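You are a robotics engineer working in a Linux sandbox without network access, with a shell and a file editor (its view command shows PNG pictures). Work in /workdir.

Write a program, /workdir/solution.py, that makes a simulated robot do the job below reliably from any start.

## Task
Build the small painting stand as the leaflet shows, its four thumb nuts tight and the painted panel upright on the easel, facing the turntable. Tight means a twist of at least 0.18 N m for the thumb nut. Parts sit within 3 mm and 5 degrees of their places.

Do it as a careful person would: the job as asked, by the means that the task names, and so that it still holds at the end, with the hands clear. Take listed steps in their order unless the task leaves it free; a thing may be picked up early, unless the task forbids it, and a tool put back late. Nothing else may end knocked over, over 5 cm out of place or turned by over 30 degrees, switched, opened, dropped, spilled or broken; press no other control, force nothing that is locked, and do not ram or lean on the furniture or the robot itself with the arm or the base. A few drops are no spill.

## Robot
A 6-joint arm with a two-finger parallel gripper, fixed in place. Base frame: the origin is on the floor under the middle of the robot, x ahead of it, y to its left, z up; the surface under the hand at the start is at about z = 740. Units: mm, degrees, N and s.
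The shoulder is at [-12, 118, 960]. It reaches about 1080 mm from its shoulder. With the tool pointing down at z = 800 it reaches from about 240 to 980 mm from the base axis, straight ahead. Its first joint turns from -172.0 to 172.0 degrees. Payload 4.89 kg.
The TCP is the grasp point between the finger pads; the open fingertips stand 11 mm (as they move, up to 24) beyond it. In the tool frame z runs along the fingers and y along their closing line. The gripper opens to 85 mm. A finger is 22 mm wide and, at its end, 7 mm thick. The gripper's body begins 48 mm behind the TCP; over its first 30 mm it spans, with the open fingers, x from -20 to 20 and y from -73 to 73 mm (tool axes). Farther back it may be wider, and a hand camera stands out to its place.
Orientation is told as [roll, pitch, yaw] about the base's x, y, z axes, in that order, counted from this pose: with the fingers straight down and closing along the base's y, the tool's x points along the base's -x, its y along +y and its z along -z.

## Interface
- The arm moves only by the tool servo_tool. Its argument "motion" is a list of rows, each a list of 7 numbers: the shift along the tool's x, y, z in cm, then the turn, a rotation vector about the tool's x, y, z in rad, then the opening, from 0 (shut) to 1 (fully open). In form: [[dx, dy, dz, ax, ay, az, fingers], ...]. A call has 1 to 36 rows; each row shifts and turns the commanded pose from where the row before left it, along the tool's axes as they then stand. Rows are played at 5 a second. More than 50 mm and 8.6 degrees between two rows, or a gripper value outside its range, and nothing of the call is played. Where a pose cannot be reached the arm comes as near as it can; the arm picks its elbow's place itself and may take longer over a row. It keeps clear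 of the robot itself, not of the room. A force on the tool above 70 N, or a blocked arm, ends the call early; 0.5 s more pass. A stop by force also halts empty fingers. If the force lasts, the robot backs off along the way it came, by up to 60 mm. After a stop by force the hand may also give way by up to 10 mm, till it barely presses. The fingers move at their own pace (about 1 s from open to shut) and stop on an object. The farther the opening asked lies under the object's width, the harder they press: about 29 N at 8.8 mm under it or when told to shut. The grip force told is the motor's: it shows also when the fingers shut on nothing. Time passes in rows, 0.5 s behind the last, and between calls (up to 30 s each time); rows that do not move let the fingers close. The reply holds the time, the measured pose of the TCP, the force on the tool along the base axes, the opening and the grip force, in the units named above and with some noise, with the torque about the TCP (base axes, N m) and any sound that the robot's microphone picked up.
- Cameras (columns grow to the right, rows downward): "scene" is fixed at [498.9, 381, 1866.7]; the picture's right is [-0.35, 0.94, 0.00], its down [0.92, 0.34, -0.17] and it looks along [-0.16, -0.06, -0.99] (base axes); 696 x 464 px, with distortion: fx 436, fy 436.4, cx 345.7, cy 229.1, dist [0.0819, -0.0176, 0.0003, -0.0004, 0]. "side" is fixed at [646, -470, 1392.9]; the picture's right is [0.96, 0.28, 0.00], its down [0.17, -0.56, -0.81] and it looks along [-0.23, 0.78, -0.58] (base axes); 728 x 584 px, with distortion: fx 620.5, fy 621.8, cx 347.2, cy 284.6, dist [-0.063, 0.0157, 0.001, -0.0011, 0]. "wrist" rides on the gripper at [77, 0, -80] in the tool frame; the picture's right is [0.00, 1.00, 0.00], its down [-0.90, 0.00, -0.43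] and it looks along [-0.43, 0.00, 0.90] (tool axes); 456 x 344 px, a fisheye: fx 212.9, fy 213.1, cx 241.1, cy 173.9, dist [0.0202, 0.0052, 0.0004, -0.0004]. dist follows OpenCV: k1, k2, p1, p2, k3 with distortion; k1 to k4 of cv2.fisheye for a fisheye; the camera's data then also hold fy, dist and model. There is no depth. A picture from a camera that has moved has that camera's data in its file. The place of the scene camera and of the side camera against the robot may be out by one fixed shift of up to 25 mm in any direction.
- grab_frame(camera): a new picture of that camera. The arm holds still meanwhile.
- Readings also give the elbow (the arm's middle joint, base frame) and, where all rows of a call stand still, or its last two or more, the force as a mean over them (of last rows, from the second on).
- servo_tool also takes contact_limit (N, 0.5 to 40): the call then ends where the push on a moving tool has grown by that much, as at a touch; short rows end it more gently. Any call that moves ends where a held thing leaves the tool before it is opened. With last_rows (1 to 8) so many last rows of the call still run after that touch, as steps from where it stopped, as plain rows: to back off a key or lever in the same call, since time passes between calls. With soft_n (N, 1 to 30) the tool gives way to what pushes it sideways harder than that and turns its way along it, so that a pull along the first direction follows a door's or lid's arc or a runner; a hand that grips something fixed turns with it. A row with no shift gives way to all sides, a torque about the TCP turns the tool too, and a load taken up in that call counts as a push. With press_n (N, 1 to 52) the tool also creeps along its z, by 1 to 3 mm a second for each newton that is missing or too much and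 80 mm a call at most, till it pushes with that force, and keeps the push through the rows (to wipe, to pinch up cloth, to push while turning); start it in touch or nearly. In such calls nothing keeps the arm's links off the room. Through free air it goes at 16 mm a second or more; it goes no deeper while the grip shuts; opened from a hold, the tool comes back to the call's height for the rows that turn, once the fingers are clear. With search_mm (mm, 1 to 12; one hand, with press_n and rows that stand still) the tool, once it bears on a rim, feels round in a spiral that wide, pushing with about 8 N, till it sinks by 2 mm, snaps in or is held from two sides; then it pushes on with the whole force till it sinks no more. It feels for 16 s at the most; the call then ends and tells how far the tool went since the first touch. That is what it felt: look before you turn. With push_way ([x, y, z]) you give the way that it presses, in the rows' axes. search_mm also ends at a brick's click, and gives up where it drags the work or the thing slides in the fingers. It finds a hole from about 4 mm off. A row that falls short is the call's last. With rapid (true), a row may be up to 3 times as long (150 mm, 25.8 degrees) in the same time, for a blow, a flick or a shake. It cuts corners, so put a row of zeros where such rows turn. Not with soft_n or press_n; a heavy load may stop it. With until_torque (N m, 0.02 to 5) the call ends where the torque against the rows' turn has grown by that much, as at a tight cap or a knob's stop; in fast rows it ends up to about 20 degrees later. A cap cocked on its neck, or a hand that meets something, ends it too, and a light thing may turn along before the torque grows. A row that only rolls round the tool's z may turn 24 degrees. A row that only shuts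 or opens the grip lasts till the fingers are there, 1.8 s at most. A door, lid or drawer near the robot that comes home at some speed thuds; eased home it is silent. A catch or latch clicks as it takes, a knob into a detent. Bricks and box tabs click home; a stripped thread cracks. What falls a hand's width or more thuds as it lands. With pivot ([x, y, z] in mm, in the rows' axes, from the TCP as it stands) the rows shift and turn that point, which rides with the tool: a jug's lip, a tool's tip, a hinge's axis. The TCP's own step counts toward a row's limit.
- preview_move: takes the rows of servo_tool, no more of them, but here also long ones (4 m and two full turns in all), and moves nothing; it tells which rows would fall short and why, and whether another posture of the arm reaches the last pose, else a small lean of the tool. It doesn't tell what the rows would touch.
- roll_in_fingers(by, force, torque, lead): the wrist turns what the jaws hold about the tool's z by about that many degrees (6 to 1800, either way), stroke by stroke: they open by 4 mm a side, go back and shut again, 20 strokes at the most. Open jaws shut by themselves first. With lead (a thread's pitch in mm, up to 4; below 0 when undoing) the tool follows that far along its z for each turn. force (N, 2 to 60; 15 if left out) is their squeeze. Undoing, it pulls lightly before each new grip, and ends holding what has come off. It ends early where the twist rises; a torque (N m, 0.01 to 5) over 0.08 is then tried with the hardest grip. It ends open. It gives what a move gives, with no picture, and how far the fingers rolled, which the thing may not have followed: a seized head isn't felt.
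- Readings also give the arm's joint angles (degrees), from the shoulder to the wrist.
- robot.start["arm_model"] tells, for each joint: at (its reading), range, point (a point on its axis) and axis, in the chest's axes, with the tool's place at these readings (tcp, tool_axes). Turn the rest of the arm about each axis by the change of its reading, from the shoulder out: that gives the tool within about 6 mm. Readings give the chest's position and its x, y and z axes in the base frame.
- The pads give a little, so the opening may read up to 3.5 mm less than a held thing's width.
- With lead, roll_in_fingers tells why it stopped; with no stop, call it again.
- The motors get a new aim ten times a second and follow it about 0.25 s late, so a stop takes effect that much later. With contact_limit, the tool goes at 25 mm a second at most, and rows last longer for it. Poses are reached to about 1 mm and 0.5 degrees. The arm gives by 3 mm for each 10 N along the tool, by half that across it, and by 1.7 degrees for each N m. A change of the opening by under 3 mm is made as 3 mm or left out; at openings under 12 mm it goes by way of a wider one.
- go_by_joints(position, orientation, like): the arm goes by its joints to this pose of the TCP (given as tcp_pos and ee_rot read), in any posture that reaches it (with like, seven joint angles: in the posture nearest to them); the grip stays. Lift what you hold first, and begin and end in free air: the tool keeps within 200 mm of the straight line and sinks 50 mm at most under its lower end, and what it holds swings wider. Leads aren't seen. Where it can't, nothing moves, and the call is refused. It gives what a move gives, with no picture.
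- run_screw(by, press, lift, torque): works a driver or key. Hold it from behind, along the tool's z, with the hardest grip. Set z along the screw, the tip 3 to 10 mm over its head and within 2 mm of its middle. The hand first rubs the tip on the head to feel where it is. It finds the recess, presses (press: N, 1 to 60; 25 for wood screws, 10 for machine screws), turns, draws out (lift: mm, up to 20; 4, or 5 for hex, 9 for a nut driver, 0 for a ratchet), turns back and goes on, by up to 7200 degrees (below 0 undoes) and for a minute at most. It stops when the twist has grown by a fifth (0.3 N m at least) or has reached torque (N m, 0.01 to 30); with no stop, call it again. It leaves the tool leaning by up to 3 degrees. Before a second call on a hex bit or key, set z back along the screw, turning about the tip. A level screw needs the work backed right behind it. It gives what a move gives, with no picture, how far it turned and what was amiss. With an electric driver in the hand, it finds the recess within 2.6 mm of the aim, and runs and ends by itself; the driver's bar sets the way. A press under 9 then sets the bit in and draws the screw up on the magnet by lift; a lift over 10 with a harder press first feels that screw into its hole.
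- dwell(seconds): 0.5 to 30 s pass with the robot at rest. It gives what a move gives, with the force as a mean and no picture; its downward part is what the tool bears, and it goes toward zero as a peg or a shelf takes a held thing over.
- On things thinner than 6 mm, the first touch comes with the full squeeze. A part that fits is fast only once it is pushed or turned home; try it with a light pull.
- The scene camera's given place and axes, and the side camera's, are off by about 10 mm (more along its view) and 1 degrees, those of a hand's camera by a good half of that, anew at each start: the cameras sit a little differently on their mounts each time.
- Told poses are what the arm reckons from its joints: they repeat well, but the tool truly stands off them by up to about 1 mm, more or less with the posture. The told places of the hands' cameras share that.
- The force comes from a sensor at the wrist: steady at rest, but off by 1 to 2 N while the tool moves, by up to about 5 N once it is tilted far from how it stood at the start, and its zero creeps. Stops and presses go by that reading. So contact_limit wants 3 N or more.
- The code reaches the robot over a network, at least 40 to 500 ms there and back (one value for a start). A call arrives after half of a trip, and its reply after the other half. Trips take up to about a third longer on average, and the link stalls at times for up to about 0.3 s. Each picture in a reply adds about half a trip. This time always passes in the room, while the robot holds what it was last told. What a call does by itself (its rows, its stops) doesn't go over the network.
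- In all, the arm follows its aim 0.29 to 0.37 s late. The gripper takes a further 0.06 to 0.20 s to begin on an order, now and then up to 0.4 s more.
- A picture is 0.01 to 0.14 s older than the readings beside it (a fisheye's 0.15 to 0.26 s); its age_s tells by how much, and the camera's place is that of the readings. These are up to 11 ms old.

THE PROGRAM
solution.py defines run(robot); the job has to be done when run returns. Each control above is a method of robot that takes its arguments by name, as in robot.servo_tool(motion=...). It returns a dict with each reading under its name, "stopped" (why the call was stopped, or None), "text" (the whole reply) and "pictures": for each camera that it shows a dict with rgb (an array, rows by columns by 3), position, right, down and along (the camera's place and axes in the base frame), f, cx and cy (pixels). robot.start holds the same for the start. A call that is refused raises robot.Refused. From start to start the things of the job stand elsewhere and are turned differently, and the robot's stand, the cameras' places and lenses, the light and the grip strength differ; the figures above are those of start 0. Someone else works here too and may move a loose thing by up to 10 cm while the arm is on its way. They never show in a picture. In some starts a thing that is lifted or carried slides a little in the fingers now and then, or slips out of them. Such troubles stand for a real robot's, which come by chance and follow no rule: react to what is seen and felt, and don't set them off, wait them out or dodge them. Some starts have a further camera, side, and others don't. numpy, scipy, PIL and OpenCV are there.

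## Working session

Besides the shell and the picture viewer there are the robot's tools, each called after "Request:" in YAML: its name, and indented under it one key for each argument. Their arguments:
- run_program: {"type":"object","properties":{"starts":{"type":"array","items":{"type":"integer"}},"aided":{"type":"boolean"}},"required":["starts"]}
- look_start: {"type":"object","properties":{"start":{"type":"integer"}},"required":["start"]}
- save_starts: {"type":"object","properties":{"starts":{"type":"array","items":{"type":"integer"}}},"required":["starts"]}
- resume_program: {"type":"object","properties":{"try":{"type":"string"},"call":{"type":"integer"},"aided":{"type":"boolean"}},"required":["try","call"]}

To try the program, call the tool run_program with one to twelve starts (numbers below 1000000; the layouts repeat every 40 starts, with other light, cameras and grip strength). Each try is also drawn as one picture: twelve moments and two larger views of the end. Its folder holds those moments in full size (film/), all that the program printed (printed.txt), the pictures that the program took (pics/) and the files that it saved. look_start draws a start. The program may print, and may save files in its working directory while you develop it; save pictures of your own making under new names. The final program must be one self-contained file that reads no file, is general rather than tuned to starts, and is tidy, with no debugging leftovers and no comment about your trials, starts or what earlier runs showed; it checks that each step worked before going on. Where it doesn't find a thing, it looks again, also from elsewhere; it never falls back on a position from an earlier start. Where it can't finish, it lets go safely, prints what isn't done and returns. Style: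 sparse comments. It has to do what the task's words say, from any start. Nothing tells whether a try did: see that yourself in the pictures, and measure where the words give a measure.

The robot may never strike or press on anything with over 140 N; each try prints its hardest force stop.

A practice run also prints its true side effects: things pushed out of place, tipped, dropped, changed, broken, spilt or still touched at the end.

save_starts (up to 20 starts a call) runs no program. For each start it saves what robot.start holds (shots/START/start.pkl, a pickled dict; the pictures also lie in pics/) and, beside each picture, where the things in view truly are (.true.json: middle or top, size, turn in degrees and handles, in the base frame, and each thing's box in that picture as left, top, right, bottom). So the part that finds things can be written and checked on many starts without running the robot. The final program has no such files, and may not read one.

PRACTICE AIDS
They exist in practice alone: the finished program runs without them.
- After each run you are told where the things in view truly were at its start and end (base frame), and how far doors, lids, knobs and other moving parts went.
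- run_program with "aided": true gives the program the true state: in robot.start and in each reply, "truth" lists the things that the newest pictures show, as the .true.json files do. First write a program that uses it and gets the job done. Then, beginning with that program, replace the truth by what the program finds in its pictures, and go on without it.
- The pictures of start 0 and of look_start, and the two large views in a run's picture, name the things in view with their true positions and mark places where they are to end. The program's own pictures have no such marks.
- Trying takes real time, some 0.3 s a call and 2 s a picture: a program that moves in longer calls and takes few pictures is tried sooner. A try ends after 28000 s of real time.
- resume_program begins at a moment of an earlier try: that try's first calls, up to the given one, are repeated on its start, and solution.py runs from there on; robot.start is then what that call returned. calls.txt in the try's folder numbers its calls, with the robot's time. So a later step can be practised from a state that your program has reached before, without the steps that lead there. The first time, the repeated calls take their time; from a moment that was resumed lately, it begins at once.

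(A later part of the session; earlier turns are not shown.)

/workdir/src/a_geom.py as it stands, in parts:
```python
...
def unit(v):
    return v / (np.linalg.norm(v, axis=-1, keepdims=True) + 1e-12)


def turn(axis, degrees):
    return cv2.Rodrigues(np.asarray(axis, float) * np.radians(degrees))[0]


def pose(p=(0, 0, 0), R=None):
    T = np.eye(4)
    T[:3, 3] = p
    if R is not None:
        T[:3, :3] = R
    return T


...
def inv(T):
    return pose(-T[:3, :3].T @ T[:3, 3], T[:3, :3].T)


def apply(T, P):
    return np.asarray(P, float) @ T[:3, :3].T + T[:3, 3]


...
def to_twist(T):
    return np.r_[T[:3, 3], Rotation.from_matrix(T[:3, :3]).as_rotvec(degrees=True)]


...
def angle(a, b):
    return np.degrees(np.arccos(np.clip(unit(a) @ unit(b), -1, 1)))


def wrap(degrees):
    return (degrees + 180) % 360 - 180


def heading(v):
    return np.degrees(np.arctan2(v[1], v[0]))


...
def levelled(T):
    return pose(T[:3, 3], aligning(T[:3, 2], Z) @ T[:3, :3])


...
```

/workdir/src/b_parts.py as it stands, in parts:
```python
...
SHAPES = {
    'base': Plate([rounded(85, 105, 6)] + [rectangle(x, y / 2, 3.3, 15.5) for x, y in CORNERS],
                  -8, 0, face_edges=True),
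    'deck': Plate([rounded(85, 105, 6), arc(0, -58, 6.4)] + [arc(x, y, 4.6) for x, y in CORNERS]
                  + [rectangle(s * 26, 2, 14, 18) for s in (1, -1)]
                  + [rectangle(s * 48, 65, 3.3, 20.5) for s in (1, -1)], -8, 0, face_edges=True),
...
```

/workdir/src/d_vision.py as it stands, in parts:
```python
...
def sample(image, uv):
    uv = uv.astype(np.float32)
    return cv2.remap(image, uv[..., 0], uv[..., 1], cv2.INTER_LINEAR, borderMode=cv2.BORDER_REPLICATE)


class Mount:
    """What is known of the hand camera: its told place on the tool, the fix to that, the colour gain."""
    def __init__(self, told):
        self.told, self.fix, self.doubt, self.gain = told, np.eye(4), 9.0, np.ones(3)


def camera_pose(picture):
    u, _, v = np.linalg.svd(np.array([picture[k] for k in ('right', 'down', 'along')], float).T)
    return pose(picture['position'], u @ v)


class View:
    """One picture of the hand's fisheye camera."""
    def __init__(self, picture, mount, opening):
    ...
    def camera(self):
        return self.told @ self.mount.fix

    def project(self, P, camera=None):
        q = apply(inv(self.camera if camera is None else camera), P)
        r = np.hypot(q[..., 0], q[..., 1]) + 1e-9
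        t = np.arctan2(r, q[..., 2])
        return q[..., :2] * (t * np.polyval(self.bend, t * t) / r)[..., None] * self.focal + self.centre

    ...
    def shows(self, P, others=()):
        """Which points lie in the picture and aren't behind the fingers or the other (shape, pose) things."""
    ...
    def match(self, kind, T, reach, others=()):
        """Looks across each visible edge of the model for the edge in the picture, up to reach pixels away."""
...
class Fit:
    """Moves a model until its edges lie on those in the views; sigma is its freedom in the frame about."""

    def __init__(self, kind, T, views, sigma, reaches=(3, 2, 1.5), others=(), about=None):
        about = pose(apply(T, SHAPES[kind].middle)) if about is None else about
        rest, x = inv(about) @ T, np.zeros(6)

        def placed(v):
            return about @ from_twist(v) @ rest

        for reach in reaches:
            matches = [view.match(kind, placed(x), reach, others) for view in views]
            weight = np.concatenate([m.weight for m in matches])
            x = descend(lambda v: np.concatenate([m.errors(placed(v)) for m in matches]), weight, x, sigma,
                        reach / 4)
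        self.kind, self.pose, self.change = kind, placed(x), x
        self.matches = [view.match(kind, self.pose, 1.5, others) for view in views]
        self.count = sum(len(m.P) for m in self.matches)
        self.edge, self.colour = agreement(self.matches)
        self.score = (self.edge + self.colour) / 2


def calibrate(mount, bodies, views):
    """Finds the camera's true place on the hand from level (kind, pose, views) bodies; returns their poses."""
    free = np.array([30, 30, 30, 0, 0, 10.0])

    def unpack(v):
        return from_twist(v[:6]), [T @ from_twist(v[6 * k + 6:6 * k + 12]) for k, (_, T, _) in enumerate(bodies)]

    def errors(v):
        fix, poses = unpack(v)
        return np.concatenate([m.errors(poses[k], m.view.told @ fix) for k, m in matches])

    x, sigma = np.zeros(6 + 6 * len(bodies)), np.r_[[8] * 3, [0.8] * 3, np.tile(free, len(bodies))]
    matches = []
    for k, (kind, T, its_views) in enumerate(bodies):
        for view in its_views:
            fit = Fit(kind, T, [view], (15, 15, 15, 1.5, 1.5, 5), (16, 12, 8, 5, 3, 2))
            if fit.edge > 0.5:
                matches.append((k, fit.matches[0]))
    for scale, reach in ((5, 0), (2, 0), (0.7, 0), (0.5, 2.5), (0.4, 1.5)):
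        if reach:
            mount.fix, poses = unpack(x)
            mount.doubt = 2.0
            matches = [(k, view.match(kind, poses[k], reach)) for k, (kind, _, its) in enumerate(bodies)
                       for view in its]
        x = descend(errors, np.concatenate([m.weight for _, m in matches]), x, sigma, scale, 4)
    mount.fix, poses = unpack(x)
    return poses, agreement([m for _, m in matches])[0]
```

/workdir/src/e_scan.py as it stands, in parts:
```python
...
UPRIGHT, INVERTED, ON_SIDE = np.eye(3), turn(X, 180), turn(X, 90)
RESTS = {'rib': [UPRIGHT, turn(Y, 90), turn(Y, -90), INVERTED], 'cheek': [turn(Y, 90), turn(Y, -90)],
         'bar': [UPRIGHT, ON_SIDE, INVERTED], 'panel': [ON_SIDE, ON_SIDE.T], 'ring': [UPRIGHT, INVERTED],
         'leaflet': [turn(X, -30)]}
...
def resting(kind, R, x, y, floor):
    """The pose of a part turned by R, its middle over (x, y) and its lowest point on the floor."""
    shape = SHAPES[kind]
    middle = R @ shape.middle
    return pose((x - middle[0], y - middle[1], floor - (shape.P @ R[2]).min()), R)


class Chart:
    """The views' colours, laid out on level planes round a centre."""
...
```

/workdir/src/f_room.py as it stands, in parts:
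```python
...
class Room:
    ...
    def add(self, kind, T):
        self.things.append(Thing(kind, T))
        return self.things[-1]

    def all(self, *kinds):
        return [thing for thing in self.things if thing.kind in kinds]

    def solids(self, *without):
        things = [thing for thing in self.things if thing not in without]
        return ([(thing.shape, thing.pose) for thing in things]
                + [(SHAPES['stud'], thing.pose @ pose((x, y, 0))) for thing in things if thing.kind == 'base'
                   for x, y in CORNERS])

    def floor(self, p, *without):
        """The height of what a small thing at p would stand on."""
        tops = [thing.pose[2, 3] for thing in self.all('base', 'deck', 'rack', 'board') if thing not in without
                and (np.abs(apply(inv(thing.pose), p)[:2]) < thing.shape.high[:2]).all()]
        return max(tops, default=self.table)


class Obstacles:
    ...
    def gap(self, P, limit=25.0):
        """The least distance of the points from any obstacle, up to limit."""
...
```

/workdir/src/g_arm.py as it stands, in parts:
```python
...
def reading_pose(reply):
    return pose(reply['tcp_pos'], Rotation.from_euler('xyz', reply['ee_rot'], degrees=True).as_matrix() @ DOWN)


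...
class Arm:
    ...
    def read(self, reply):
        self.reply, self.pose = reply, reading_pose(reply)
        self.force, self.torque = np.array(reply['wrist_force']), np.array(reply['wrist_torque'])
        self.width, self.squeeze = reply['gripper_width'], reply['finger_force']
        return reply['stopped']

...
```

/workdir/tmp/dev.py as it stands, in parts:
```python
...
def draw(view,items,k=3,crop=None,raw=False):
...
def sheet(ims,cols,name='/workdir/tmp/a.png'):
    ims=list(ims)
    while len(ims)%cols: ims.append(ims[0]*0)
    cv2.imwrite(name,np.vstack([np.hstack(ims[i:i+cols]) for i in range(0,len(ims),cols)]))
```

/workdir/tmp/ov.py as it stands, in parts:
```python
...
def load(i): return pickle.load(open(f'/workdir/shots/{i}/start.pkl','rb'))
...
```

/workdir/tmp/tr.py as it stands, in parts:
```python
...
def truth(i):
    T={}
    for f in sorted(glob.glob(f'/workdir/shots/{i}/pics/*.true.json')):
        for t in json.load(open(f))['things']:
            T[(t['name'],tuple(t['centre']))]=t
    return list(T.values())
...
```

Request:
run_program:
  starts: [1,3,6,8,15,21,22,27,33,35]

```text
start 1: the program ran to its end; ended at 30 s after 24 calls; force stops 0; side effects: none; picture: runs/014_start1/film.png
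truly, at the start (base frame, mm): steel base plate middle [348.0, 407.0, 772.0], turned 132.0 degrees; truss rib middle [448.0, 267.0, 768.0], turned -45.0 degrees; truss rib middle [476.0, 238.0, 768.0], turned -45.0 degrees; deck plate middle [233.0, 607.0, 758.0], turned -53.0 degrees; ring arm middle [627.0, 117.0, 757.0], turned -47.0 degrees; easel cheek middle [508.0, 214.0, 812.0], turned -45.0 degrees; easel cheek middle [537.0, 186.0, 812.0], turned -45.0 degrees; cross bar middle [602.0, 509.0, 751.0], turned 169.0 degrees; cross bar middle [506.0, 463.0, 751.0], turned 140.0 degrees; small turntable middle [133.0, 460.0, 750.0], turned -94.0 degrees; rinse cup middle [223.0, 907.0, 766.0], turned -149.0 degrees; palette dish middle [322.0, 792.0, 749.0], turned -114.0 degrees; painted panel middle [632.0, 366.0, 834.0], turned -45.0 degrees; thumb nut middle [78.0, 817.0, 753.0], turned 45.0 degrees; thumb nut middle [149.0, 776.0, 760.0], turned 95.0 degrees; thumb nut middle [75.0, 498.0, 748.0], turned 47.0 degrees
truly, at the end (base frame, mm): steel base plate middle [348.0, 407.0, 772.0], turned 132.0 degrees; truss rib middle [448.0, 267.0, 768.0], turned -45.0 degrees; truss rib middle [476.0, 238.0, 768.0], turned -45.0 degrees; deck plate middle [233.0, 607.0, 758.0], turned -53.0 degrees; ring arm middle [627.0, 117.0, 757.0], turned -47.0 degrees; easel cheek middle [508.0, 214.0, 812.0], turned -45.0 degrees; easel cheek middle [537.0, 186.0, 812.0], turned -45.0 degrees; cross bar middle [602.0, 509.0, 751.0], turned 169.0 degrees; cross bar middle [506.0, 463.0, 751.0], turned 140.0 degrees; small turntable middle [133.0, 460.0, 750.0], turned -94.0 degrees; rinse cup middle [223.0, 907.0, 766.0], turned -149.0 degrees; palette dish middle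 [322.0, 792.0, 749.0], turned -114.0 degrees; painted panel middle [632.0, 366.0, 834.0], turned -45.0 degrees; thumb nut middle [78.0, 817.0, 753.0], turned 45.0 degrees; thumb nut middle [149.0, 776.0, 760.0], turned 95.0 degrees; thumb nut middle [75.0, 498.0, 748.0], turned 47.0 degrees
29.6

start 3: the program ran to its end; ended at 36 s after 24 calls; force stops 0; side effects: none; picture: runs/014_start3/film.png
truly, at the start (base frame, mm): steel base plate middle [348.0, 415.0, 772.0], turned -65.0 degrees; truss rib middle [389.0, 233.0, 768.0], turned -48.0 degrees; truss rib middle [415.0, 203.0, 768.0], turned -48.0 degrees; deck plate middle [195.0, 585.0, 758.0], turned -45.0 degrees; ring arm middle [600.0, 99.0, 757.0], turned -37.0 degrees; easel cheek middle [447.0, 178.0, 812.0], turned -48.0 degrees; easel cheek middle [473.0, 148.0, 812.0], turned -48.0 degrees; cross bar middle [598.0, 442.0, 751.0], turned 158.0 degrees; cross bar middle [544.0, 292.0, 762.0], turned -48.0 degrees; small turntable middle [277.0, 744.0, 750.0], turned -74.0 degrees; rinse cup middle [348.0, 693.0, 766.0], turned -126.0 degrees; palette dish middle [269.0, 871.0, 757.0], turned -18.0 degrees; painted panel middle [578.0, 323.0, 834.0], turned -48.0 degrees; thumb nut middle [52.0, 515.0, 748.0], turned -13.0 degrees; thumb nut middle [102.0, 742.0, 760.0], turned 143.0 degrees; thumb nut middle [192.0, 332.0, 748.0], turned 178.0 degrees
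truly, at the end (base frame, mm): steel base plate middle [348.0, 415.0, 772.0], turned -65.0 degrees; truss rib middle [389.0, 233.0, 768.0], turned -48.0 degrees; truss rib middle [415.0, 203.0, 768.0], turned -48.0 degrees; deck plate middle [195.0, 585.0, 758.0], turned -45.0 degrees; ring arm middle [600.0, 99.0, 757.0], turned -37.0 degrees; easel cheek middle [447.0, 178.0, 812.0], turned -48.0 degrees; easel cheek middle [473.0, 148.0, 812.0], turned -48.0 degrees; cross bar middle [598.0, 442.0, 751.0], turned 158.0 degrees; cross bar middle [544.0, 292.0, 762.0], turned -48.0 degrees; small turntable middle [277.0, 744.0, 750.0], turned -74.0 degrees; rinse cup middle [348.0, 693.0, 766.0], turned -126.0 degrees; palette dish middle [269.0, 871.0, 757.0], turned -18.0 degrees; painted panel middle [578.0, 323.0, 834.0], turned -48.0 degrees; thumb nut middle [52.0, 515.0, 748.0], turned -13.0 degrees; thumb nut middle [102.0, 742.0, 760.0], turned 143.0 degrees; thumb nut middle [192.0, 332.0, 748.0], turned 178.0 degrees
35.2

start 6: the program ran to its end; ended at 34 s after 24 calls; force stops 0; side effects: none; picture: runs/014_start6/film.png
truly, at the start (base frame, mm): steel base plate middle [409.0, 537.0, 772.0], turned 32.0 degrees; truss rib middle [392.0, 283.0, 768.0], turned -43.0 degrees; truss rib middle [422.0, 256.0, 768.0], turned -43.0 degrees; deck plate middle [184.0, 645.0, 758.0], turned -50.0 degrees; ring arm middle [645.0, 225.0, 757.0], turned -46.0 degrees; easel cheek middle [455.0, 233.0, 812.0], turned -43.0 degrees; easel cheek middle [484.0, 206.0, 812.0], turned -43.0 degrees; cross bar middle [644.0, 457.0, 751.0], turned -56.0 degrees; cross bar middle [542.0, 356.0, 762.0], turned -43.0 degrees; small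 turntable middle [212.0, 925.0, 750.0], turned 170.0 degrees; rinse cup middle [94.0, 791.0, 778.0], turned -123.0 degrees; palette dish middle [103.0, 489.0, 749.0], turned 70.0 degrees; painted panel middle [573.0, 390.0, 834.0], turned -43.0 degrees; thumb nut middle [-77.0, 715.0, 748.0], turned 81.0 degrees; thumb nut middle [84.0, 885.0, 752.0], turned -94.0 degrees; thumb nut middle [180.0, 424.0, 748.0], turned 35.0 degrees
truly, at the end (base frame, mm): steel base plate middle [409.0, 537.0, 772.0], turned 32.0 degrees; truss rib middle [392.0, 283.0, 768.0], turned -43.0 degrees; truss rib middle [422.0, 256.0, 768.0], turned -43.0 degrees; deck plate middle [184.0, 645.0, 758.0], turned -50.0 degrees; ring arm middle [645.0, 225.0, 757.0], turned -46.0 degrees; easel cheek middle [455.0, 233.0, 812.0], turned -43.0 degrees; easel cheek middle [484.0, 206.0, 812.0], turned -43.0 degrees; cross bar middle [644.0, 457.0, 751.0], turned -56.0 degrees; cross bar middle [542.0, 356.0, 762.0], turned -43.0 degrees; small turntable middle [212.0, 925.0, 750.0], turned 170.0 degrees; rinse cup middle [94.0, 791.0, 778.0], turned -123.0 degrees; palette dish middle [103.0, 489.0, 749.0], turned 70.0 degrees; painted panel middle [573.0, 390.0, 834.0], turned -43.0 degrees; thumb nut middle [-77.0, 715.0, 748.0], turned 81.0 degrees; thumb nut middle [84.0, 885.0, 752.0], turned -94.0 degrees; thumb nut middle [180.0, 424.0, 748.0], turned 35.0 degrees
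33.6

start 8: the program ran to its end; ended at 37 s after 24 calls; force stops 0; side effects: none; picture: runs/014_start8/film.png
truly, at the start (base frame, mm): steel base plate middle [342.0, 418.0, 772.0], turned 175.0 degrees; truss rib middle [371.0, 178.0, 768.0], turned -45.0 degrees; truss rib middle [399.0, 150.0, 768.0], turned -45.0 degrees; deck plate middle [153.0, 571.0, 758.0], turned -50.0 degrees; ring arm middle [630.0, 134.0, 757.0], turned -43.0 degrees; easel cheek middle [431.0, 126.0, 812.0], turned -45.0 degrees; easel cheek middle [459.0, 97.0, 812.0], turned -45.0 degrees; cross bar middle [319.0, 178.0, 743.0], turned -134.0 degrees; cross bar middle [551.0, 450.0, 751.0], turned 121.0 degrees; small turntable middle [18.0, 651.0, 754.0], turned -45.0 degrees; rinse cup middle [250.0, 710.0, 766.0], turned 127.0 degrees; palette dish middle [81.0, 795.0, 752.0], turned 81.0 degrees; painted panel middle [555.0, 277.0, 834.0], turned -45.0 degrees; thumb nut middle [120.0, 323.0, 748.0], turned -70.0 degrees; thumb nut middle [-47.0, 684.0, 748.0], turned 91.0 degrees; thumb nut middle [17.0, 420.0, 748.0], turned -155.0 degrees
truly, at the end (base frame, mm): steel base plate middle [342.0, 418.0, 772.0], turned 175.0 degrees; truss rib middle [371.0, 178.0, 768.0], turned -45.0 degrees; truss rib middle [399.0, 150.0, 768.0], turned -45.0 degrees; deck plate middle [153.0, 571.0, 758.0], turned -50.0 degrees; ring arm middle [630.0, 134.0, 757.0], turned -43.0 degrees; easel cheek middle [431.0, 126.0, 812.0], turned -45.0 degrees; easel cheek middle [459.0, 97.0, 812.0], turned -45.0 degrees; cross bar middle [319.0, 178.0, 743.0], turned -134.0 degrees; cross bar middle [551.0, 450.0, 751.0], turned 121.0 degrees; small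 turntable middle [18.0, 651.0, 754.0], turned -45.0 degrees; rinse cup middle [250.0, 710.0, 766.0], turned 127.0 degrees; palette dish middle [81.0, 795.0, 752.0], turned 81.0 degrees; painted panel middle [555.0, 277.0, 834.0], turned -45.0 degrees; thumb nut middle [120.0, 323.0, 748.0], turned -70.0 degrees; thumb nut middle [-47.0, 684.0, 748.0], turned 91.0 degrees; thumb nut middle [17.0, 420.0, 748.0], turned -155.0 degrees
36.7

start 15: the program ran to its end; ended at 32 s after 24 calls; force stops 0; side effects: none; picture: runs/014_start15/film.png
truly, at the start (base frame, mm): steel base plate middle [595.0, 41.0, 772.0], turned -163.0 degrees; truss rib middle [385.0, -133.0, 768.0], turned -90.0 degrees; truss rib middle [386.0, -173.0, 768.0], turned -90.0 degrees; deck plate middle [496.0, 298.0, 758.0], turned -88.0 degrees; ring arm middle [504.0, -346.0, 757.0], turned -86.0 degrees; easel cheek middle [392.0, -213.0, 812.0], turned -90.0 degrees; easel cheek middle [392.0, -253.0, 812.0], turned -90.0 degrees; cross bar middle [380.0, -71.0, 751.0], turned 31.0 degrees; cross bar middle [658.0, -276.0, 751.0], turned 102.0 degrees; small turntable middle [457.0, 461.0, 754.0], turned -94.0 degrees; rinse cup middle [626.0, 450.0, 778.0], turned -97.0 degrees; palette dish middle [699.0, 277.0, 749.0], turned -120.0 degrees; painted panel middle [586.0, -192.0, 834.0], turned -90.0 degrees; thumb nut middle [356.0, 171.0, 748.0], turned -139.0 degrees; thumb nut middle [644.0, 359.0, 748.0], turned 105.0 degrees; thumb nut middle [286.0, 479.0, 753.0], turned 93.0 degrees
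truly, at the end (base frame, mm): steel base plate middle [595.0, 41.0, 772.0], turned -163.0 degrees; truss rib middle [385.0, -133.0, 768.0], turned -90.0 degrees; truss rib middle [386.0, -173.0, 768.0], turned -90.0 degrees; deck plate middle [496.0, 298.0, 758.0], turned -88.0 degrees; ring arm middle [504.0, -346.0, 757.0], turned -86.0 degrees; easel cheek middle [392.0, -213.0, 812.0], turned -90.0 degrees; easel cheek middle [392.0, -253.0, 812.0], turned -90.0 degrees; cross bar middle [380.0, -71.0, 751.0], turned 31.0 degrees; cross bar middle [658.0, -276.0, 751.0], turned 102.0 degrees; small turntable middle [457.0, 461.0, 754.0], turned -94.0 degrees; rinse cup middle [626.0, 450.0, 778.0], turned -97.0 degrees; palette dish middle [699.0, 277.0, 749.0], turned -120.0 degrees; painted panel middle [586.0, -192.0, 834.0], turned -90.0 degrees; thumb nut middle [356.0, 171.0, 748.0], turned -139.0 degrees; thumb nut middle [644.0, 359.0, 748.0], turned 105.0 degrees; thumb nut middle [286.0, 479.0, 753.0], turned 93.0 degrees
31.4

start 21: the program ran to its end; ended at 30 s after 24 calls; force stops 0; side effects: none; picture: runs/014_start21/film.png
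truly, at the start (base frame, mm): steel base plate middle [506.0, 508.0, 772.0], turned 69.0 degrees; truss rib middle [513.0, 261.0, 768.0], turned -44.0 degrees; truss rib middle [542.0, 233.0, 768.0], turned -44.0 degrees; deck plate middle [296.0, 631.0, 758.0], turned -45.0 degrees; ring arm middle [781.0, 196.0, 757.0], turned -43.0 degrees; easel cheek middle [575.0, 210.0, 812.0], turned -44.0 degrees; easel cheek middle [604.0, 182.0, 812.0], turned -44.0 degrees; cross bar middle [707.0, 397.0, 751.0], turned -44.0 degrees; cross bar middle [663.0, 331.0, 762.0], turned -44.0 degrees; small turntable middle [141.0, 707.0, 754.0], turned -50.0 degrees; rinse cup middle [274.0, 870.0, 766.0], turned 75.0 degrees; palette dish middle [362.0, 837.0, 749.0], turned 42.0 degrees; painted panel middle [695.0, 364.0, 834.0], turned -44.0 degrees; thumb nut middle [92.0, 623.0, 760.0], turned -26.0 degrees; thumb nut middle [60.0, 563.0, 748.0], turned -176.0 degrees; thumb nut middle [183.0, 767.0, 760.0], turned 92.0 degrees
truly, at the end (base frame, mm): steel base plate middle [506.0, 508.0, 772.0], turned 69.0 degrees; truss rib middle [513.0, 261.0, 768.0], turned -44.0 degrees; truss rib middle [542.0, 233.0, 768.0], turned -44.0 degrees; deck plate middle [296.0, 631.0, 758.0], turned -45.0 degrees; ring arm middle [781.0, 196.0, 757.0], turned -43.0 degrees; easel cheek middle [575.0, 210.0, 812.0], turned -44.0 degrees; easel cheek middle [604.0, 182.0, 812.0], turned -44.0 degrees; cross bar middle [707.0, 397.0, 751.0], turned -44.0 degrees; cross bar middle [663.0, 331.0, 762.0], turned -44.0 degrees; small turntable middle [141.0, 707.0, 754.0], turned -50.0 degrees; rinse cup middle [274.0, 870.0, 766.0], turned 75.0 degrees; palette dish middle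 [362.0, 837.0, 749.0], turned 42.0 degrees; painted panel middle [695.0, 364.0, 834.0], turned -44.0 degrees; thumb nut middle [92.0, 623.0, 760.0], turned -26.0 degrees; thumb nut middle [60.0, 563.0, 748.0], turned -176.0 degrees; thumb nut middle [183.0, 767.0, 760.0], turned 92.0 degrees
29.6

start 22: the program ran to its end; ended at 34 s after 26 calls; force stops 0; side effects: none; picture: runs/014_start22/film.png
truly, at the start (base frame, mm): steel base plate middle [731.0, 80.0, 772.0], turned -92.0 degrees; truss rib middle [657.0, -138.0, 768.0], turned -89.0 degrees; truss rib middle [658.0, -178.0, 768.0], turned -89.0 degrees; deck plate middle [753.0, 284.0, 758.0], turned -89.0 degrees; ring arm middle [751.0, -357.0, 757.0], turned -92.0 degrees; easel cheek middle [664.0, -218.0, 812.0], turned -89.0 degrees; easel cheek middle [665.0, -258.0, 812.0], turned -89.0 degrees; cross bar middle [931.0, -132.0, 751.0], turned 99.0 degrees; cross bar middle [823.0, -43.0, 751.0], turned 174.0 degrees; small turntable middle [558.0, 195.0, 750.0], turned -127.0 degrees; rinse cup middle [952.0, 426.0, 764.0], turned 89.0 degrees; palette dish middle [949.0, 236.0, 749.0], turned 147.0 degrees; painted panel middle [859.0, -196.0, 834.0], turned -89.0 degrees; thumb nut middle [554.0, 329.0, 748.0], turned -142.0 degrees; thumb nut middle [910.0, 331.0, 748.0], turned -127.0 degrees; thumb nut middle [716.0, 507.0, 748.0], turned 106.0 degrees
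truly, at the end (base frame, mm): steel base plate middle [731.0, 80.0, 772.0], turned -92.0 degrees; truss rib middle [657.0, -138.0, 768.0], turned -89.0 degrees; truss rib middle [658.0, -178.0, 768.0], turned -89.0 degrees; deck plate middle [753.0, 284.0, 758.0], turned -89.0 degrees; ring arm middle [751.0, -357.0, 757.0], turned -92.0 degrees; easel cheek middle [664.0, -218.0, 812.0], turned -89.0 degrees; easel cheek middle [665.0, -258.0, 812.0], turned -89.0 degrees; cross bar middle [931.0, -132.0, 751.0], turned 99.0 degrees; cross bar middle [823.0, -43.0, 751.0], turned 174.0 degrees; small turntable middle [558.0, 195.0, 750.0], turned -127.0 degrees; rinse cup middle [952.0, 426.0, 764.0], turned 89.0 degrees; palette dish middle [949.0, 236.0, 749.0], turned 147.0 degrees; painted panel middle [859.0, -196.0, 834.0], turned -89.0 degrees; thumb nut middle [554.0, 329.0, 748.0], turned -142.0 degrees; thumb nut middle [910.0, 331.0, 748.0], turned -127.0 degrees; thumb nut middle [716.0, 507.0, 748.0], turned 106.0 degrees
33.9

start 27: the program ran to its end; ended at 33 s after 26 calls; force stops 0; side effects: none; picture: runs/014_start27/film.png
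truly, at the start (base frame, mm): steel base plate middle [427.0, 461.0, 772.0], turned 129.0 degrees; truss rib middle [439.0, 242.0, 768.0], turned -45.0 degrees; truss rib middle [468.0, 214.0, 768.0], turned -45.0 degrees; deck plate middle [225.0, 631.0, 758.0], turned -45.0 degrees; ring arm middle [743.0, 243.0, 757.0], turned -51.0 degrees; easel cheek middle [500.0, 189.0, 812.0], turned -45.0 degrees; easel cheek middle [528.0, 161.0, 812.0], turned -45.0 degrees; cross bar middle [563.0, 280.0, 762.0], turned -45.0 degrees; cross bar middle [614.0, 496.0, 751.0], turned -46.0 degrees; small turntable middle [85.0, 749.0, 754.0], turned -46.0 degrees; rinse cup middle [354.0, 585.0, 766.0], turned -135.0 degrees; palette dish middle [294.0, 826.0, 749.0], turned 35.0 degrees; painted panel middle [624.0, 341.0, 834.0], turned -45.0 degrees; thumb nut middle [-9.0, 611.0, 748.0], turned 29.0 degrees; thumb nut middle [94.0, 523.0, 748.0], turned 153.0 degrees; thumb nut middle [363.0, 728.0, 748.0], turned -59.0 degrees
truly, at the end (base frame, mm): steel base plate middle [427.0, 461.0, 772.0], turned 129.0 degrees; truss rib middle [439.0, 242.0, 768.0], turned -45.0 degrees; truss rib middle [468.0, 214.0, 768.0], turned -45.0 degrees; deck plate middle [225.0, 631.0, 758.0], turned -45.0 degrees; ring arm middle [743.0, 243.0, 757.0], turned -51.0 degrees; easel cheek middle [500.0, 189.0, 812.0], turned -45.0 degrees; easel cheek middle [528.0, 161.0, 812.0], turned -45.0 degrees; cross bar middle [563.0, 280.0, 762.0], turned -45.0 degrees; cross bar middle [614.0, 496.0, 751.0], turned -46.0 degrees; small turntable middle [85.0, 749.0, 754.0], turned -46.0 degrees; rinse cup middle [354.0, 585.0, 766.0], turned -135.0 degrees; palette dish middle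 [294.0, 826.0, 749.0], turned 35.0 degrees; painted panel middle [624.0, 341.0, 834.0], turned -45.0 degrees; thumb nut middle [-9.0, 611.0, 748.0], turned 29.0 degrees; thumb nut middle [94.0, 523.0, 748.0], turned 153.0 degrees; thumb nut middle [363.0, 728.0, 748.0], turned -59.0 degrees
33.0

start 33: the program ran to its end; ended at 31 s after 26 calls; force stops 0; side effects: none; picture: runs/014_start33/film.png
truly, at the start (base frame, mm): steel base plate middle [410.0, 424.0, 772.0], turned 118.0 degrees; truss rib middle [435.0, 200.0, 768.0], turned -49.0 degrees; truss rib middle [462.0, 170.0, 768.0], turned -49.0 degrees; deck plate middle [239.0, 565.0, 758.0], turned -48.0 degrees; ring arm middle [690.0, 102.0, 757.0], turned -44.0 degrees; easel cheek middle [493.0, 144.0, 812.0], turned -49.0 degrees; easel cheek middle [519.0, 114.0, 812.0], turned -49.0 degrees; cross bar middle [313.0, 265.0, 751.0], turned 152.0 degrees; cross bar middle [719.0, 295.0, 751.0], turned -65.0 degrees; small turntable middle [111.0, 682.0, 754.0], turned -43.0 degrees; rinse cup middle [252.0, 879.0, 764.0], turned -25.0 degrees; palette dish middle [19.0, 578.0, 762.0], turned 130.0 degrees; painted panel middle [626.0, 287.0, 834.0], turned -49.0 degrees; thumb nut middle [173.0, 353.0, 748.0], turned -24.0 degrees; thumb nut middle [112.0, 415.0, 748.0], turned 119.0 degrees; thumb nut middle [48.0, 450.0, 748.0], turned -176.0 degrees
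truly, at the end (base frame, mm): steel base plate middle [410.0, 424.0, 772.0], turned 118.0 degrees; truss rib middle [435.0, 200.0, 768.0], turned -49.0 degrees; truss rib middle [462.0, 170.0, 768.0], turned -49.0 degrees; deck plate middle [239.0, 565.0, 758.0], turned -48.0 degrees; ring arm middle [690.0, 102.0, 757.0], turned -44.0 degrees; easel cheek middle [493.0, 144.0, 812.0], turned -49.0 degrees; easel cheek middle [519.0, 114.0, 812.0], turned -49.0 degrees; cross bar middle [313.0, 265.0, 751.0], turned 152.0 degrees; cross bar middle [719.0, 295.0, 751.0], turned -65.0 degrees; small turntable middle [111.0, 682.0, 754.0], turned -43.0 degrees; rinse cup middle [252.0, 879.0, 764.0], turned -25.0 degrees; palette dish middle [19.0, 578.0, 762.0], turned 130.0 degrees; painted panel middle [626.0, 287.0, 834.0], turned -49.0 degrees; thumb nut middle [173.0, 353.0, 748.0], turned -24.0 degrees; thumb nut middle [112.0, 415.0, 748.0], turned 119.0 degrees; thumb nut middle [48.0, 450.0, 748.0], turned -176.0 degrees
30.5

start 35: the program ran to its end; ended at 32 s after 26 calls; force stops 0; side effects: none; picture: runs/014_start35/film.png
truly, at the start (base frame, mm): steel base plate middle [508.0, 484.0, 772.0], turned 30.0 degrees; truss rib middle [489.0, 225.0, 768.0], turned -46.0 degrees; truss rib middle [517.0, 196.0, 768.0], turned -46.0 degrees; deck plate middle [253.0, 569.0, 758.0], turned -44.0 degrees; ring arm middle [692.0, 121.0, 757.0], turned -51.0 degrees; easel cheek middle [549.0, 172.0, 812.0], turned -46.0 degrees; easel cheek middle [577.0, 143.0, 812.0], turned -46.0 degrees; cross bar middle [764.0, 337.0, 751.0], turned -93.0 degrees; cross bar middle [416.0, 349.0, 751.0], turned -47.0 degrees; small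 turntable middle [247.0, 361.0, 750.0], turned 50.0 degrees; rinse cup middle [337.0, 831.0, 764.0], turned -96.0 degrees; palette dish middle [204.0, 837.0, 761.0], turned 98.0 degrees; painted panel middle [675.0, 322.0, 834.0], turned -46.0 degrees; thumb nut middle [128.0, 733.0, 760.0], turned -106.0 degrees; thumb nut middle [99.0, 640.0, 760.0], turned -72.0 degrees; thumb nut middle [182.0, 674.0, 753.0], turned 63.0 degrees
truly, at the end (base frame, mm): steel base plate middle [508.0, 484.0, 772.0], turned 30.0 degrees; truss rib middle [489.0, 225.0, 768.0], turned -46.0 degrees; truss rib middle [517.0, 196.0, 768.0], turned -46.0 degrees; deck plate middle [253.0, 569.0, 758.0], turned -44.0 degrees; ring arm middle [692.0, 121.0, 757.0], turned -51.0 degrees; easel cheek middle [549.0, 172.0, 812.0], turned -46.0 degrees; easel cheek middle [577.0, 143.0, 812.0], turned -46.0 degrees; cross bar middle [764.0, 337.0, 751.0], turned -93.0 degrees; cross bar middle [416.0, 349.0, 751.0], turned -47.0 degrees; small turntable middle [247.0, 361.0, 750.0], turned 50.0 degrees; rinse cup middle [337.0, 831.0, 764.0], turned -96.0 degrees; palette dish middle [204.0, 837.0, 761.0], turned 98.0 degrees; painted panel middle [675.0, 322.0, 834.0], turned -46.0 degrees; thumb nut middle [128.0, 733.0, 760.0], turned -106.0 degrees; thumb nut middle [99.0, 640.0, 760.0], turned -72.0 degrees; thumb nut middle [182.0, 674.0, 753.0], turned 63.0 degrees
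31.4
```

```bash
cd /workdir && python3 - <<'EOF'
p='/workdir/src/d_vision.py'
s=open(p).read()
s=s.replace("def calibrate(mount, bodies, views):\n    \"\"\"Finds the camera's true place on the hand from level (kind, pose, views) bodies; returns their poses.\"\"\"",
"def calibrate(mount, bodies, views):\n    \"\"\"Finds the camera's true place on the hand from level (kind, pose) bodies; returns their poses.\"\"\"")
s=s.replace("for k, (_, T, _) in enumerate(bodies)]","for k, (_, T) in enumerate(bodies)]")
s=s.replace("""    for k, (kind, T, its_views) in enumerate(bodies):
        for view in its_views:
            fit = Fit(kind, T, [view], (15, 15, 15, 1.5, 1.5, 5), (16, 12, 8, 5, 3, 2))
            if fit.edge > 0.5:
""","""    for k, (kind, T) in enumerate(bodies):
        for view in nearest(views, T[:3, 3], 8):
            fit = Fit(kind, T, [view], (15, 15, 15, 1.5, 1.5, 5), (12, 8, 5, 3, 2))
            if fit.edge > 0.6:
""")
s=s.replace("""            matches = [(k, view.match(kind, poses[k], reach)) for k, (kind, _, its) in enumerate(bodies)
                       for view in its]
""","""            matches = [(k, m.view.match(bodies[k][0], poses[k], reach)) for k, m in matches]
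""")
s=s.replace("def calibrate(","""def nearest(views, p, count):
    shown = [view for view in views if view.shows(p + 20 * np.r_[np.eye(3), -np.eye(3)]).any()]
    return sorted(shown, key=lambda view: np.linalg.norm(view.camera[:3, 3] - p))[:count]


def calibrate(""")
s=s.replace("""    def __init__(self, kind, T, views, sigma, reaches=(3, 2, 1.5), others=(), about=None):
        about = pose(apply(T, SHAPES[kind].middle)) if about is None else about
        rest, x = inv(about) @ T, np.zeros(6)
""","""    def __init__(self, kind, T, views, sigma, reaches=(3, 2, 1.5), others=(), about=None):
        about = pose(apply(T, SHAPES[kind].middle)) if about is None else about
        rest, x = inv(about) @ T, np.zeros(6)
""")
s=s.replace("        for reach in reaches:\n            matches = [view","        for reach in reaches if views else ():\n            matches = [view")
open(p,'w').write(s)
EOF
cat > src/h_survey.py <<'EOF'


# ---------------------------------------------------------------- telling what stands where

STOCK = {'nut': 4, 'bar': 2, 'cup': 1, 'dish': 1, 'turntable': 1}
BLOCK_HEIGHT, BASE_HEIGHT = 14, 11
LEVEL = (8, 8, 4, 0.2, 0.2, 6)
HALF_TURN = pose(R=turn(Z, 180))
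RACK_PLACES = ([('rib', pose((x, -74, 0))) for x in (-60, -20)] + [('cheek', pose((x, -68, 0))) for x in (20, 60)]
               + [('panel', pose((0, 122, -13)))])
BAR_SLOTS = [pose((0, y, -7)) for y in (42, 82)]


def best(fits):
    return max(fits, key=lambda fit: fit.score, default=None)


def fit_at(room, kind, T, views, sigma=LEVEL, reaches=(5, 3, 2, 1.5), without=()):
    return Fit(kind, T, nearest(views, apply(T, SHAPES[kind].middle), 4), sigma, reaches, room.solids(*without))


def find_flat(room, chart, kind, lift=0):
    """The best fit of a large level thing, tried both ways round."""
    places = [T for _, T in chart.peaks(kind, UPRIGHT, room.table + lift, 2)]
    return best(fit_at(room, kind, T @ flip, chart.views) for T in places for flip in (np.eye(4), HALF_TURN))


def find_leaflets(room, chart):
    steps = np.arange(-250, 251, chart.cell)
    x, y = np.meshgrid(steps, steps)
    inside = (np.abs(x) < 215) & (y > -70) & (y < -45)
    band = (np.abs(x) < 245) & (y > -100) & (y < -45) & ((np.abs(x) > 226) | (y < -80))
    peaks = chart.peaks('leaflet', RESTS['leaflet'][0], room.table, 6, np.float32([inside, band]), room.table + 5)
    return [fit_at(room, 'leaflet', T, chart.views, (15, 15, 0.5, 1, 1, 4), (12, 8, 5, 3, 2)) for _, T in peaks]


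def find_loose(room, chart, kind, count, without=()):
    """Fits of a part in each way that it can rest, at the likeliest places; the best come first."""
    fits = []
    for R in RESTS.get(kind, [UPRIGHT]):
        for _, T in chart.peaks(kind, R, room.table + 5, count):
            p = apply(T, SHAPES[kind].middle)
            T = resting(kind, T[:3, :3], *p[:2], room.floor(p, *without))
            flips = [T] if abs(R[2, 2]) > 0.9 and SHAPES[kind].round else [T, pose(p) @ HALF_TURN @ pose(-p) @ T]
            fits += [fit_at(room, kind, U, chart.views, (6, 6, 4, 2, 2, 10), without=without) for U in flips]
    return sorted(fits, key=lambda fit: -fit.score)


def intrudes(room, fit, *without):
    """Whether the fit would lie inside something that is known to be there."""
    shape = SHAPES[fit.kind]
    P = apply(fit.pose, shape.middle + 0.7 * (shape.P[::3] - shape.middle))
    things = [thing for thing in room.things if thing not in without]
    twins = [thing for thing in things if thing.shape.round and shape.round
             and np.linalg.norm(thing.middle - P.mean(0)) < 20]
    return bool(twins) or Obstacles([(t.shape, t.pose) for t in things]).gap(P) < -1.9


def front_first(T, views):
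    """Turns the base plate's pose so that its yellow FRONT mark lies towards -y."""
    patch = np.array([(x, y, 0) for x in range(-20, 21, 2) for y in range(-100, -72, 2)])[None]

    def yellow(U):
        return sum(1 - sample(view.maps['steel'], view.project(apply(U, patch))).mean()
                   for view in nearest(views, T[:3, 3], 4))

    return max((T, T @ HALF_TURN), key=yellow)


def take_stock(room, views, base):
    """Calibrates the camera and enters all that the views show into the room."""
    centre = unit(base[:3, 3] * (1, 1, 0)) * 580
    deck = find_flat(room, Chart(views, centre, 640, 4.0), 'deck', BLOCK_HEIGHT)
    (base, deck), _ = calibrate(views[0].mount, [('base', base), ('deck', deck.pose)], views)
    room.table = base[2, 3] - BASE_HEIGHT
    room.add('base', front_first(levelled(base), views))
    room.add('deck', best(fit_at(room, 'deck', deck @ flip, views) for flip in (np.eye(4), HALF_TURN)).pose)
    coarse, fine = Chart(views, centre, 720, 4.0), Chart(views, centre, 640)
    for fit in sorted(find_leaflets(room, coarse), key=lambda fit: -fit.score):
        print('   leaflet', fit.pose[:3,3].round(), round(fit.edge,2), round(fit.colour,2), fit.count)
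        if fit.score > 0.5 and all(np.linalg.norm(t.pose[:3, 3] - fit.pose[:3, 3]) > 300 for t in room.all('leaflet')):
            room.add('leaflet', fit.pose)
    for kind, chart, lift in (('board', coarse, 0), ('ring', fine, BLOCK_HEIGHT), ('rack', coarse, 0)):
        fit = find_flat(room, chart, kind, lift)
        print('  ',kind, round(fit.edge,2), round(fit.colour,2), fit.count)
        room.add(kind, fit.pose)
    rack = room.all('rack')[0]
    options = [[fit_at(room, kind, rack.pose @ flip @ T, views, (4, 4, 1, 1, 1, 2), (3, 2, 1.5))
                for kind, T in RACK_PLACES] for flip in (np.eye(4), HALF_TURN)]
    k = np.argmax([sum(fit.score for fit in fits) for fits in options])
    print('   rack', [[round(f.score,2) for f in fits] for fits in options])
    rack.pose = rack.pose @ (HALF_TURN if k else np.eye(4))
    for fit in options[k]:
        room.add(fit.kind, fit.pose)
    for kind in ('turntable', 'cup', 'dish', 'bar', 'nut'):
        fits = find_loose(room, fine, kind, STOCK[kind] + 2)
        if kind == 'bar':
            fits += [fit_at(room, kind, rack.pose @ T, views, (4, 2, 1, 1, 1, 2), (3, 2, 1.5)) for T in BAR_SLOTS]
        o=[]
        for fit in sorted(fits, key=lambda fit: -fit.score):
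            if not intrudes(room, fit):
                o.append(f'{fit.edge:.2f}/{fit.colour:.2f}/{fit.count}')
                if len(room.all(kind)) == STOCK[kind]: break
                room.add(kind, fit.pose)
        print('  ',kind,*o)
EOF
cat > tmp/t4.py <<'EOF'
exec(open('/workdir/tmp/dev.py').read())
import time; sys.path.insert(0,'/workdir/tmp'); from tr import truth
NAMES={'steel base plate':'base','truss rib':'rib','deck plate':'deck','ring arm':'ring','easel cheek':'cheek','cross bar':'bar','small turntable':'turntable','rinse cup':'cup','palette dish':'dish','painted panel':'panel','thumb nut':'nut'}
for i in map(int,sys.argv[1:]):
    s=pickle.load(open(f'/workdir/shots/{i}/start.pkl','rb'))
    pics,base=pickle.load(open(f'/workdir/runs/014_start{i}/survey.pkl','rb'))
    m=Mount(inv(reading_pose(s))@camera_pose(s['pictures']['wrist'])); views=[View(p,m,85) for p in pics]
    t=time.time(); room=Room(740); take_stock(room,views,base)
    o=[]
    for tt in truth(i):
        k=NAMES[tt['name']]; c=np.array(tt['centre'])
        th=min(room.all(k),key=lambda x:np.linalg.norm(x.middle-c),default=None)
        if th is None: o.append(k+' MISSING'); continue
        d=th.middle-c
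        if k=='base': d[2]+=25
        tilt=angle(th.pose[:3,2],Z); dy=wrap(heading(th.pose[:3,0])-tt['yaw'])
        if np.linalg.norm(d)>2.5 or abs(tilt-tt['tilt'])>4 or (k in('base','deck','ring','cheek','panel') and abs(dy)>1.5): o.append(f"{k}{d.round()} tilt {tilt:.0f}/{tt['tilt']} dyaw {dy:.0f}")
    print(i,f'{time.time()-t:.0f}s table {room.table:.1f} fix',to_twist(m.fix),'|',' ; '.join(o))
    pickle.dump(([(t.kind,t.pose) for t in room.things],room.table,m.fix),open(f'/workdir/tmp/room{i}.pkl','wb'))
EOF
python3 tmp/t4.py 1 3 8
```

```text
Traceback (most recent call last):
  File "/workdir/tmp/t4.py", line 8, in <module>
    t=time.time(); room=Room(740); take_stock(room,views,base)
                                   ~~~~~~~~~~^^^^^^^^^^^^^^^^^
  File "lib", line 937, in take_stock
  File "lib", line 891, in find_leaflets
  File "lib", line 645, in peaks
ValueError: The truth value of an array with more than one element is ambiguous. Use a.any() or a.all()
```

```bash
cd /workdir && sed -i 's/np.float32(\[inside, band\])/[np.float32(inside), np.float32(band)]/' src/h_survey.py && python3 tmp/t4.py 1 3 8
```

```text
   leaflet [1028.  113.  739.] 1.0 0.87 63
   leaflet [547. 673. 739.] 0.84 0.72 199
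   leaflet [243. 988. 739.] 0.66 0.57 67
   leaflet [599. 619. 740.] 0.62 0.56 196
   leaflet [488. 735. 739.] 0.59 0.46 143
   leaflet [176. 926. 737.] 0.4 0.33 179
   board 0.41 0.41 698
   ring 0.81 0.78 1275
   rack 0.62 0.29 1270
   rack [[np.float64(0.72), np.float64(0.77), np.float64(0.66), np.float64(0.68), np.float64(0.54)], [np.float64(0.14), np.float64(0.07), np.float64(0.06), np.float64(0.09), np.float64(0.08)]]
   turntable 0.99/0.66/376 0.37/0.43/47
   cup 0.79/0.51/353 0.55/0.45/90
   dish 0.57/0.65/406
   bar 0.99/0.73/471 0.96/0.68/462 0.95/0.00/355
   nut 0.97/0.60/441 0.92/0.59/386 0.98/0.49/425 0.77/0.58/480 0.56/0.23/48
1 47s table 738.8 fix [ 1.53  5.64 -0.55 -0.12  0.06 -0.05] | rib[-0.  2. -3.] tilt 2/0 dyaw 0 ; cheek[ 1.  2. -3.] tilt 1/0 dyaw -1 ; cheek[ 0.  2. -3.] tilt 0/0 dyaw 1 ; bar[ 2.  1. -2.] tilt 0/0 dyaw -0 ; turntable[ 1.  2. -2.] tilt 2/0 dyaw 88 ; cup[ 2.  6. -9.] tilt 1/0 dyaw 151 ; dish[3. 2. 2.] tilt 179/0 dyaw 104 ; panel[ 1.  1. -3.] tilt 3/3 dyaw -0 ; nut[-0.  2. -1.] tilt 175/92 dyaw -50 ; nut[ 1.  2. -4.] tilt 1/0 dyaw -97 ; nut[ 1.  1. -3.] tilt 2/0 dyaw -45
   leaflet [469. 678. 743.] 0.81 0.77 302
   leaflet [416. 735. 743.] 0.57 0.47 336
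   leaflet [238. 984. 742.] 0.46 0.54 181
   leaflet [108. 858. 740.] 0.53 0.43 325
   leaflet [177. 925. 741.] 0.47 0.46 316
   leaflet [ 46. 797. 740.] 0.53 0.36 327
   board 0.43 0.49 759
   ring 0.91 0.83 1260
   rack 0.64 0.34 1258
   rack [[np.float64(0.84), np.float64(0.86), np.float64(0.7), np.float64(0.71), np.float64(0.7)], [np.float64(0.12), np.float64(0.04), np.float64(0.08), np.float64(0.05), np.float64(0.08)]]
   turntable 0.99/0.76/376 0.51/0.14/342
   cup 0.69/0.57/654
   dish 0.35/0.36/472 0.35/0.27/465
   bar 0.93/0.76/320 0.92/0.72/531 0.70/0.00/243
   nut 0.98/0.49/427 0.87/0.56/299 0.97/0.44/326 0.98/0.38/418 0.46/0.39/439
3 41s table 741.4 fix [-3.55 -1.4  13.43 -0.2   0.27  0.13] | dish[ 2. -1. -4.] tilt 96/32 dyaw -35
   leaflet [957.  39. 740.] 0.98 0.69 93
   leaflet [493. 598. 740.] 0.82 0.72 310
   leaflet [546. 546. 741.] 0.62 0.52 319
   leaflet [428. 663. 741.] 0.57 0.48 326
   leaflet [143. 890. 740.] 0.5 0.44 234
   leaflet [ 80. 828. 739.] 0.35 0.3 181
   board 0.4 0.41 749
   ring 0.92 0.84 1295
   rack 0.77 0.22 1393
   rack [[np.float64(0.86), np.float64(0.88), np.float64(0.66), np.float64(0.7), np.float64(0.69)], [np.float64(0.12), np.float64(0.08), np.float64(0.05), np.float64(0.07), np.float64(0.19)]]
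   turntable 1.00/0.55/376 0.52/0.22/150
   cup 0.77/0.57/553 0.56/0.48/378
   dish 0.58/0.53/413 0.17/0.15/609
   bar 0.95/0.82/544 0.92/0.63/542 0.65/0.00/311
   nut 1.00/0.46/409 1.00/0.43/414 0.98/0.43/331 0.92/0.41/447 0.60/0.41/219
8 41s table 739.8 fix [-0.62  3.05  6.75 -0.07  0.07 -0.41] | cup[ 1. -2. -2.] tilt 0/0 dyaw -130 ; dish[-0.  1.  3.] tilt 175/12 dyaw -73
```

```bash
cd /workdir && cat > tmp/t5.py <<'EOF'
exec(open('/workdir/tmp/dev.py').read())
ims=[]
for i,kind in ((1,'board'),(3,'dish'),(1,'cup'),(8,'board'),(8,'dish'),(1,'leaflet')):
    s=pickle.load(open(f'/workdir/shots/{i}/start.pkl','rb'))
    pics,base=pickle.load(open(f'/workdir/runs/014_start{i}/survey.pkl','rb'))
    m=Mount(inv(reading_pose(s))@camera_pose(s['pictures']['wrist'])); views=[View(p,m,85) for p in pics]
    items,table,m.fix=pickle.load(open(f'/workdir/tmp/room{i}.pkl','rb')); m.doubt=2
    T=[T for k,T in items if k==kind][-1]
    v=nearest(views,apply(T,SHAPES[kind].middle),1)[0]
    k=2 if kind in('board','leaflet') else 6
    im=draw(v,[(kind,T)],k,(500,440)); ims.append(im)
sheet(ims,3)
EOF
python3 tmp/t5.py
```

```text
(no output)
```

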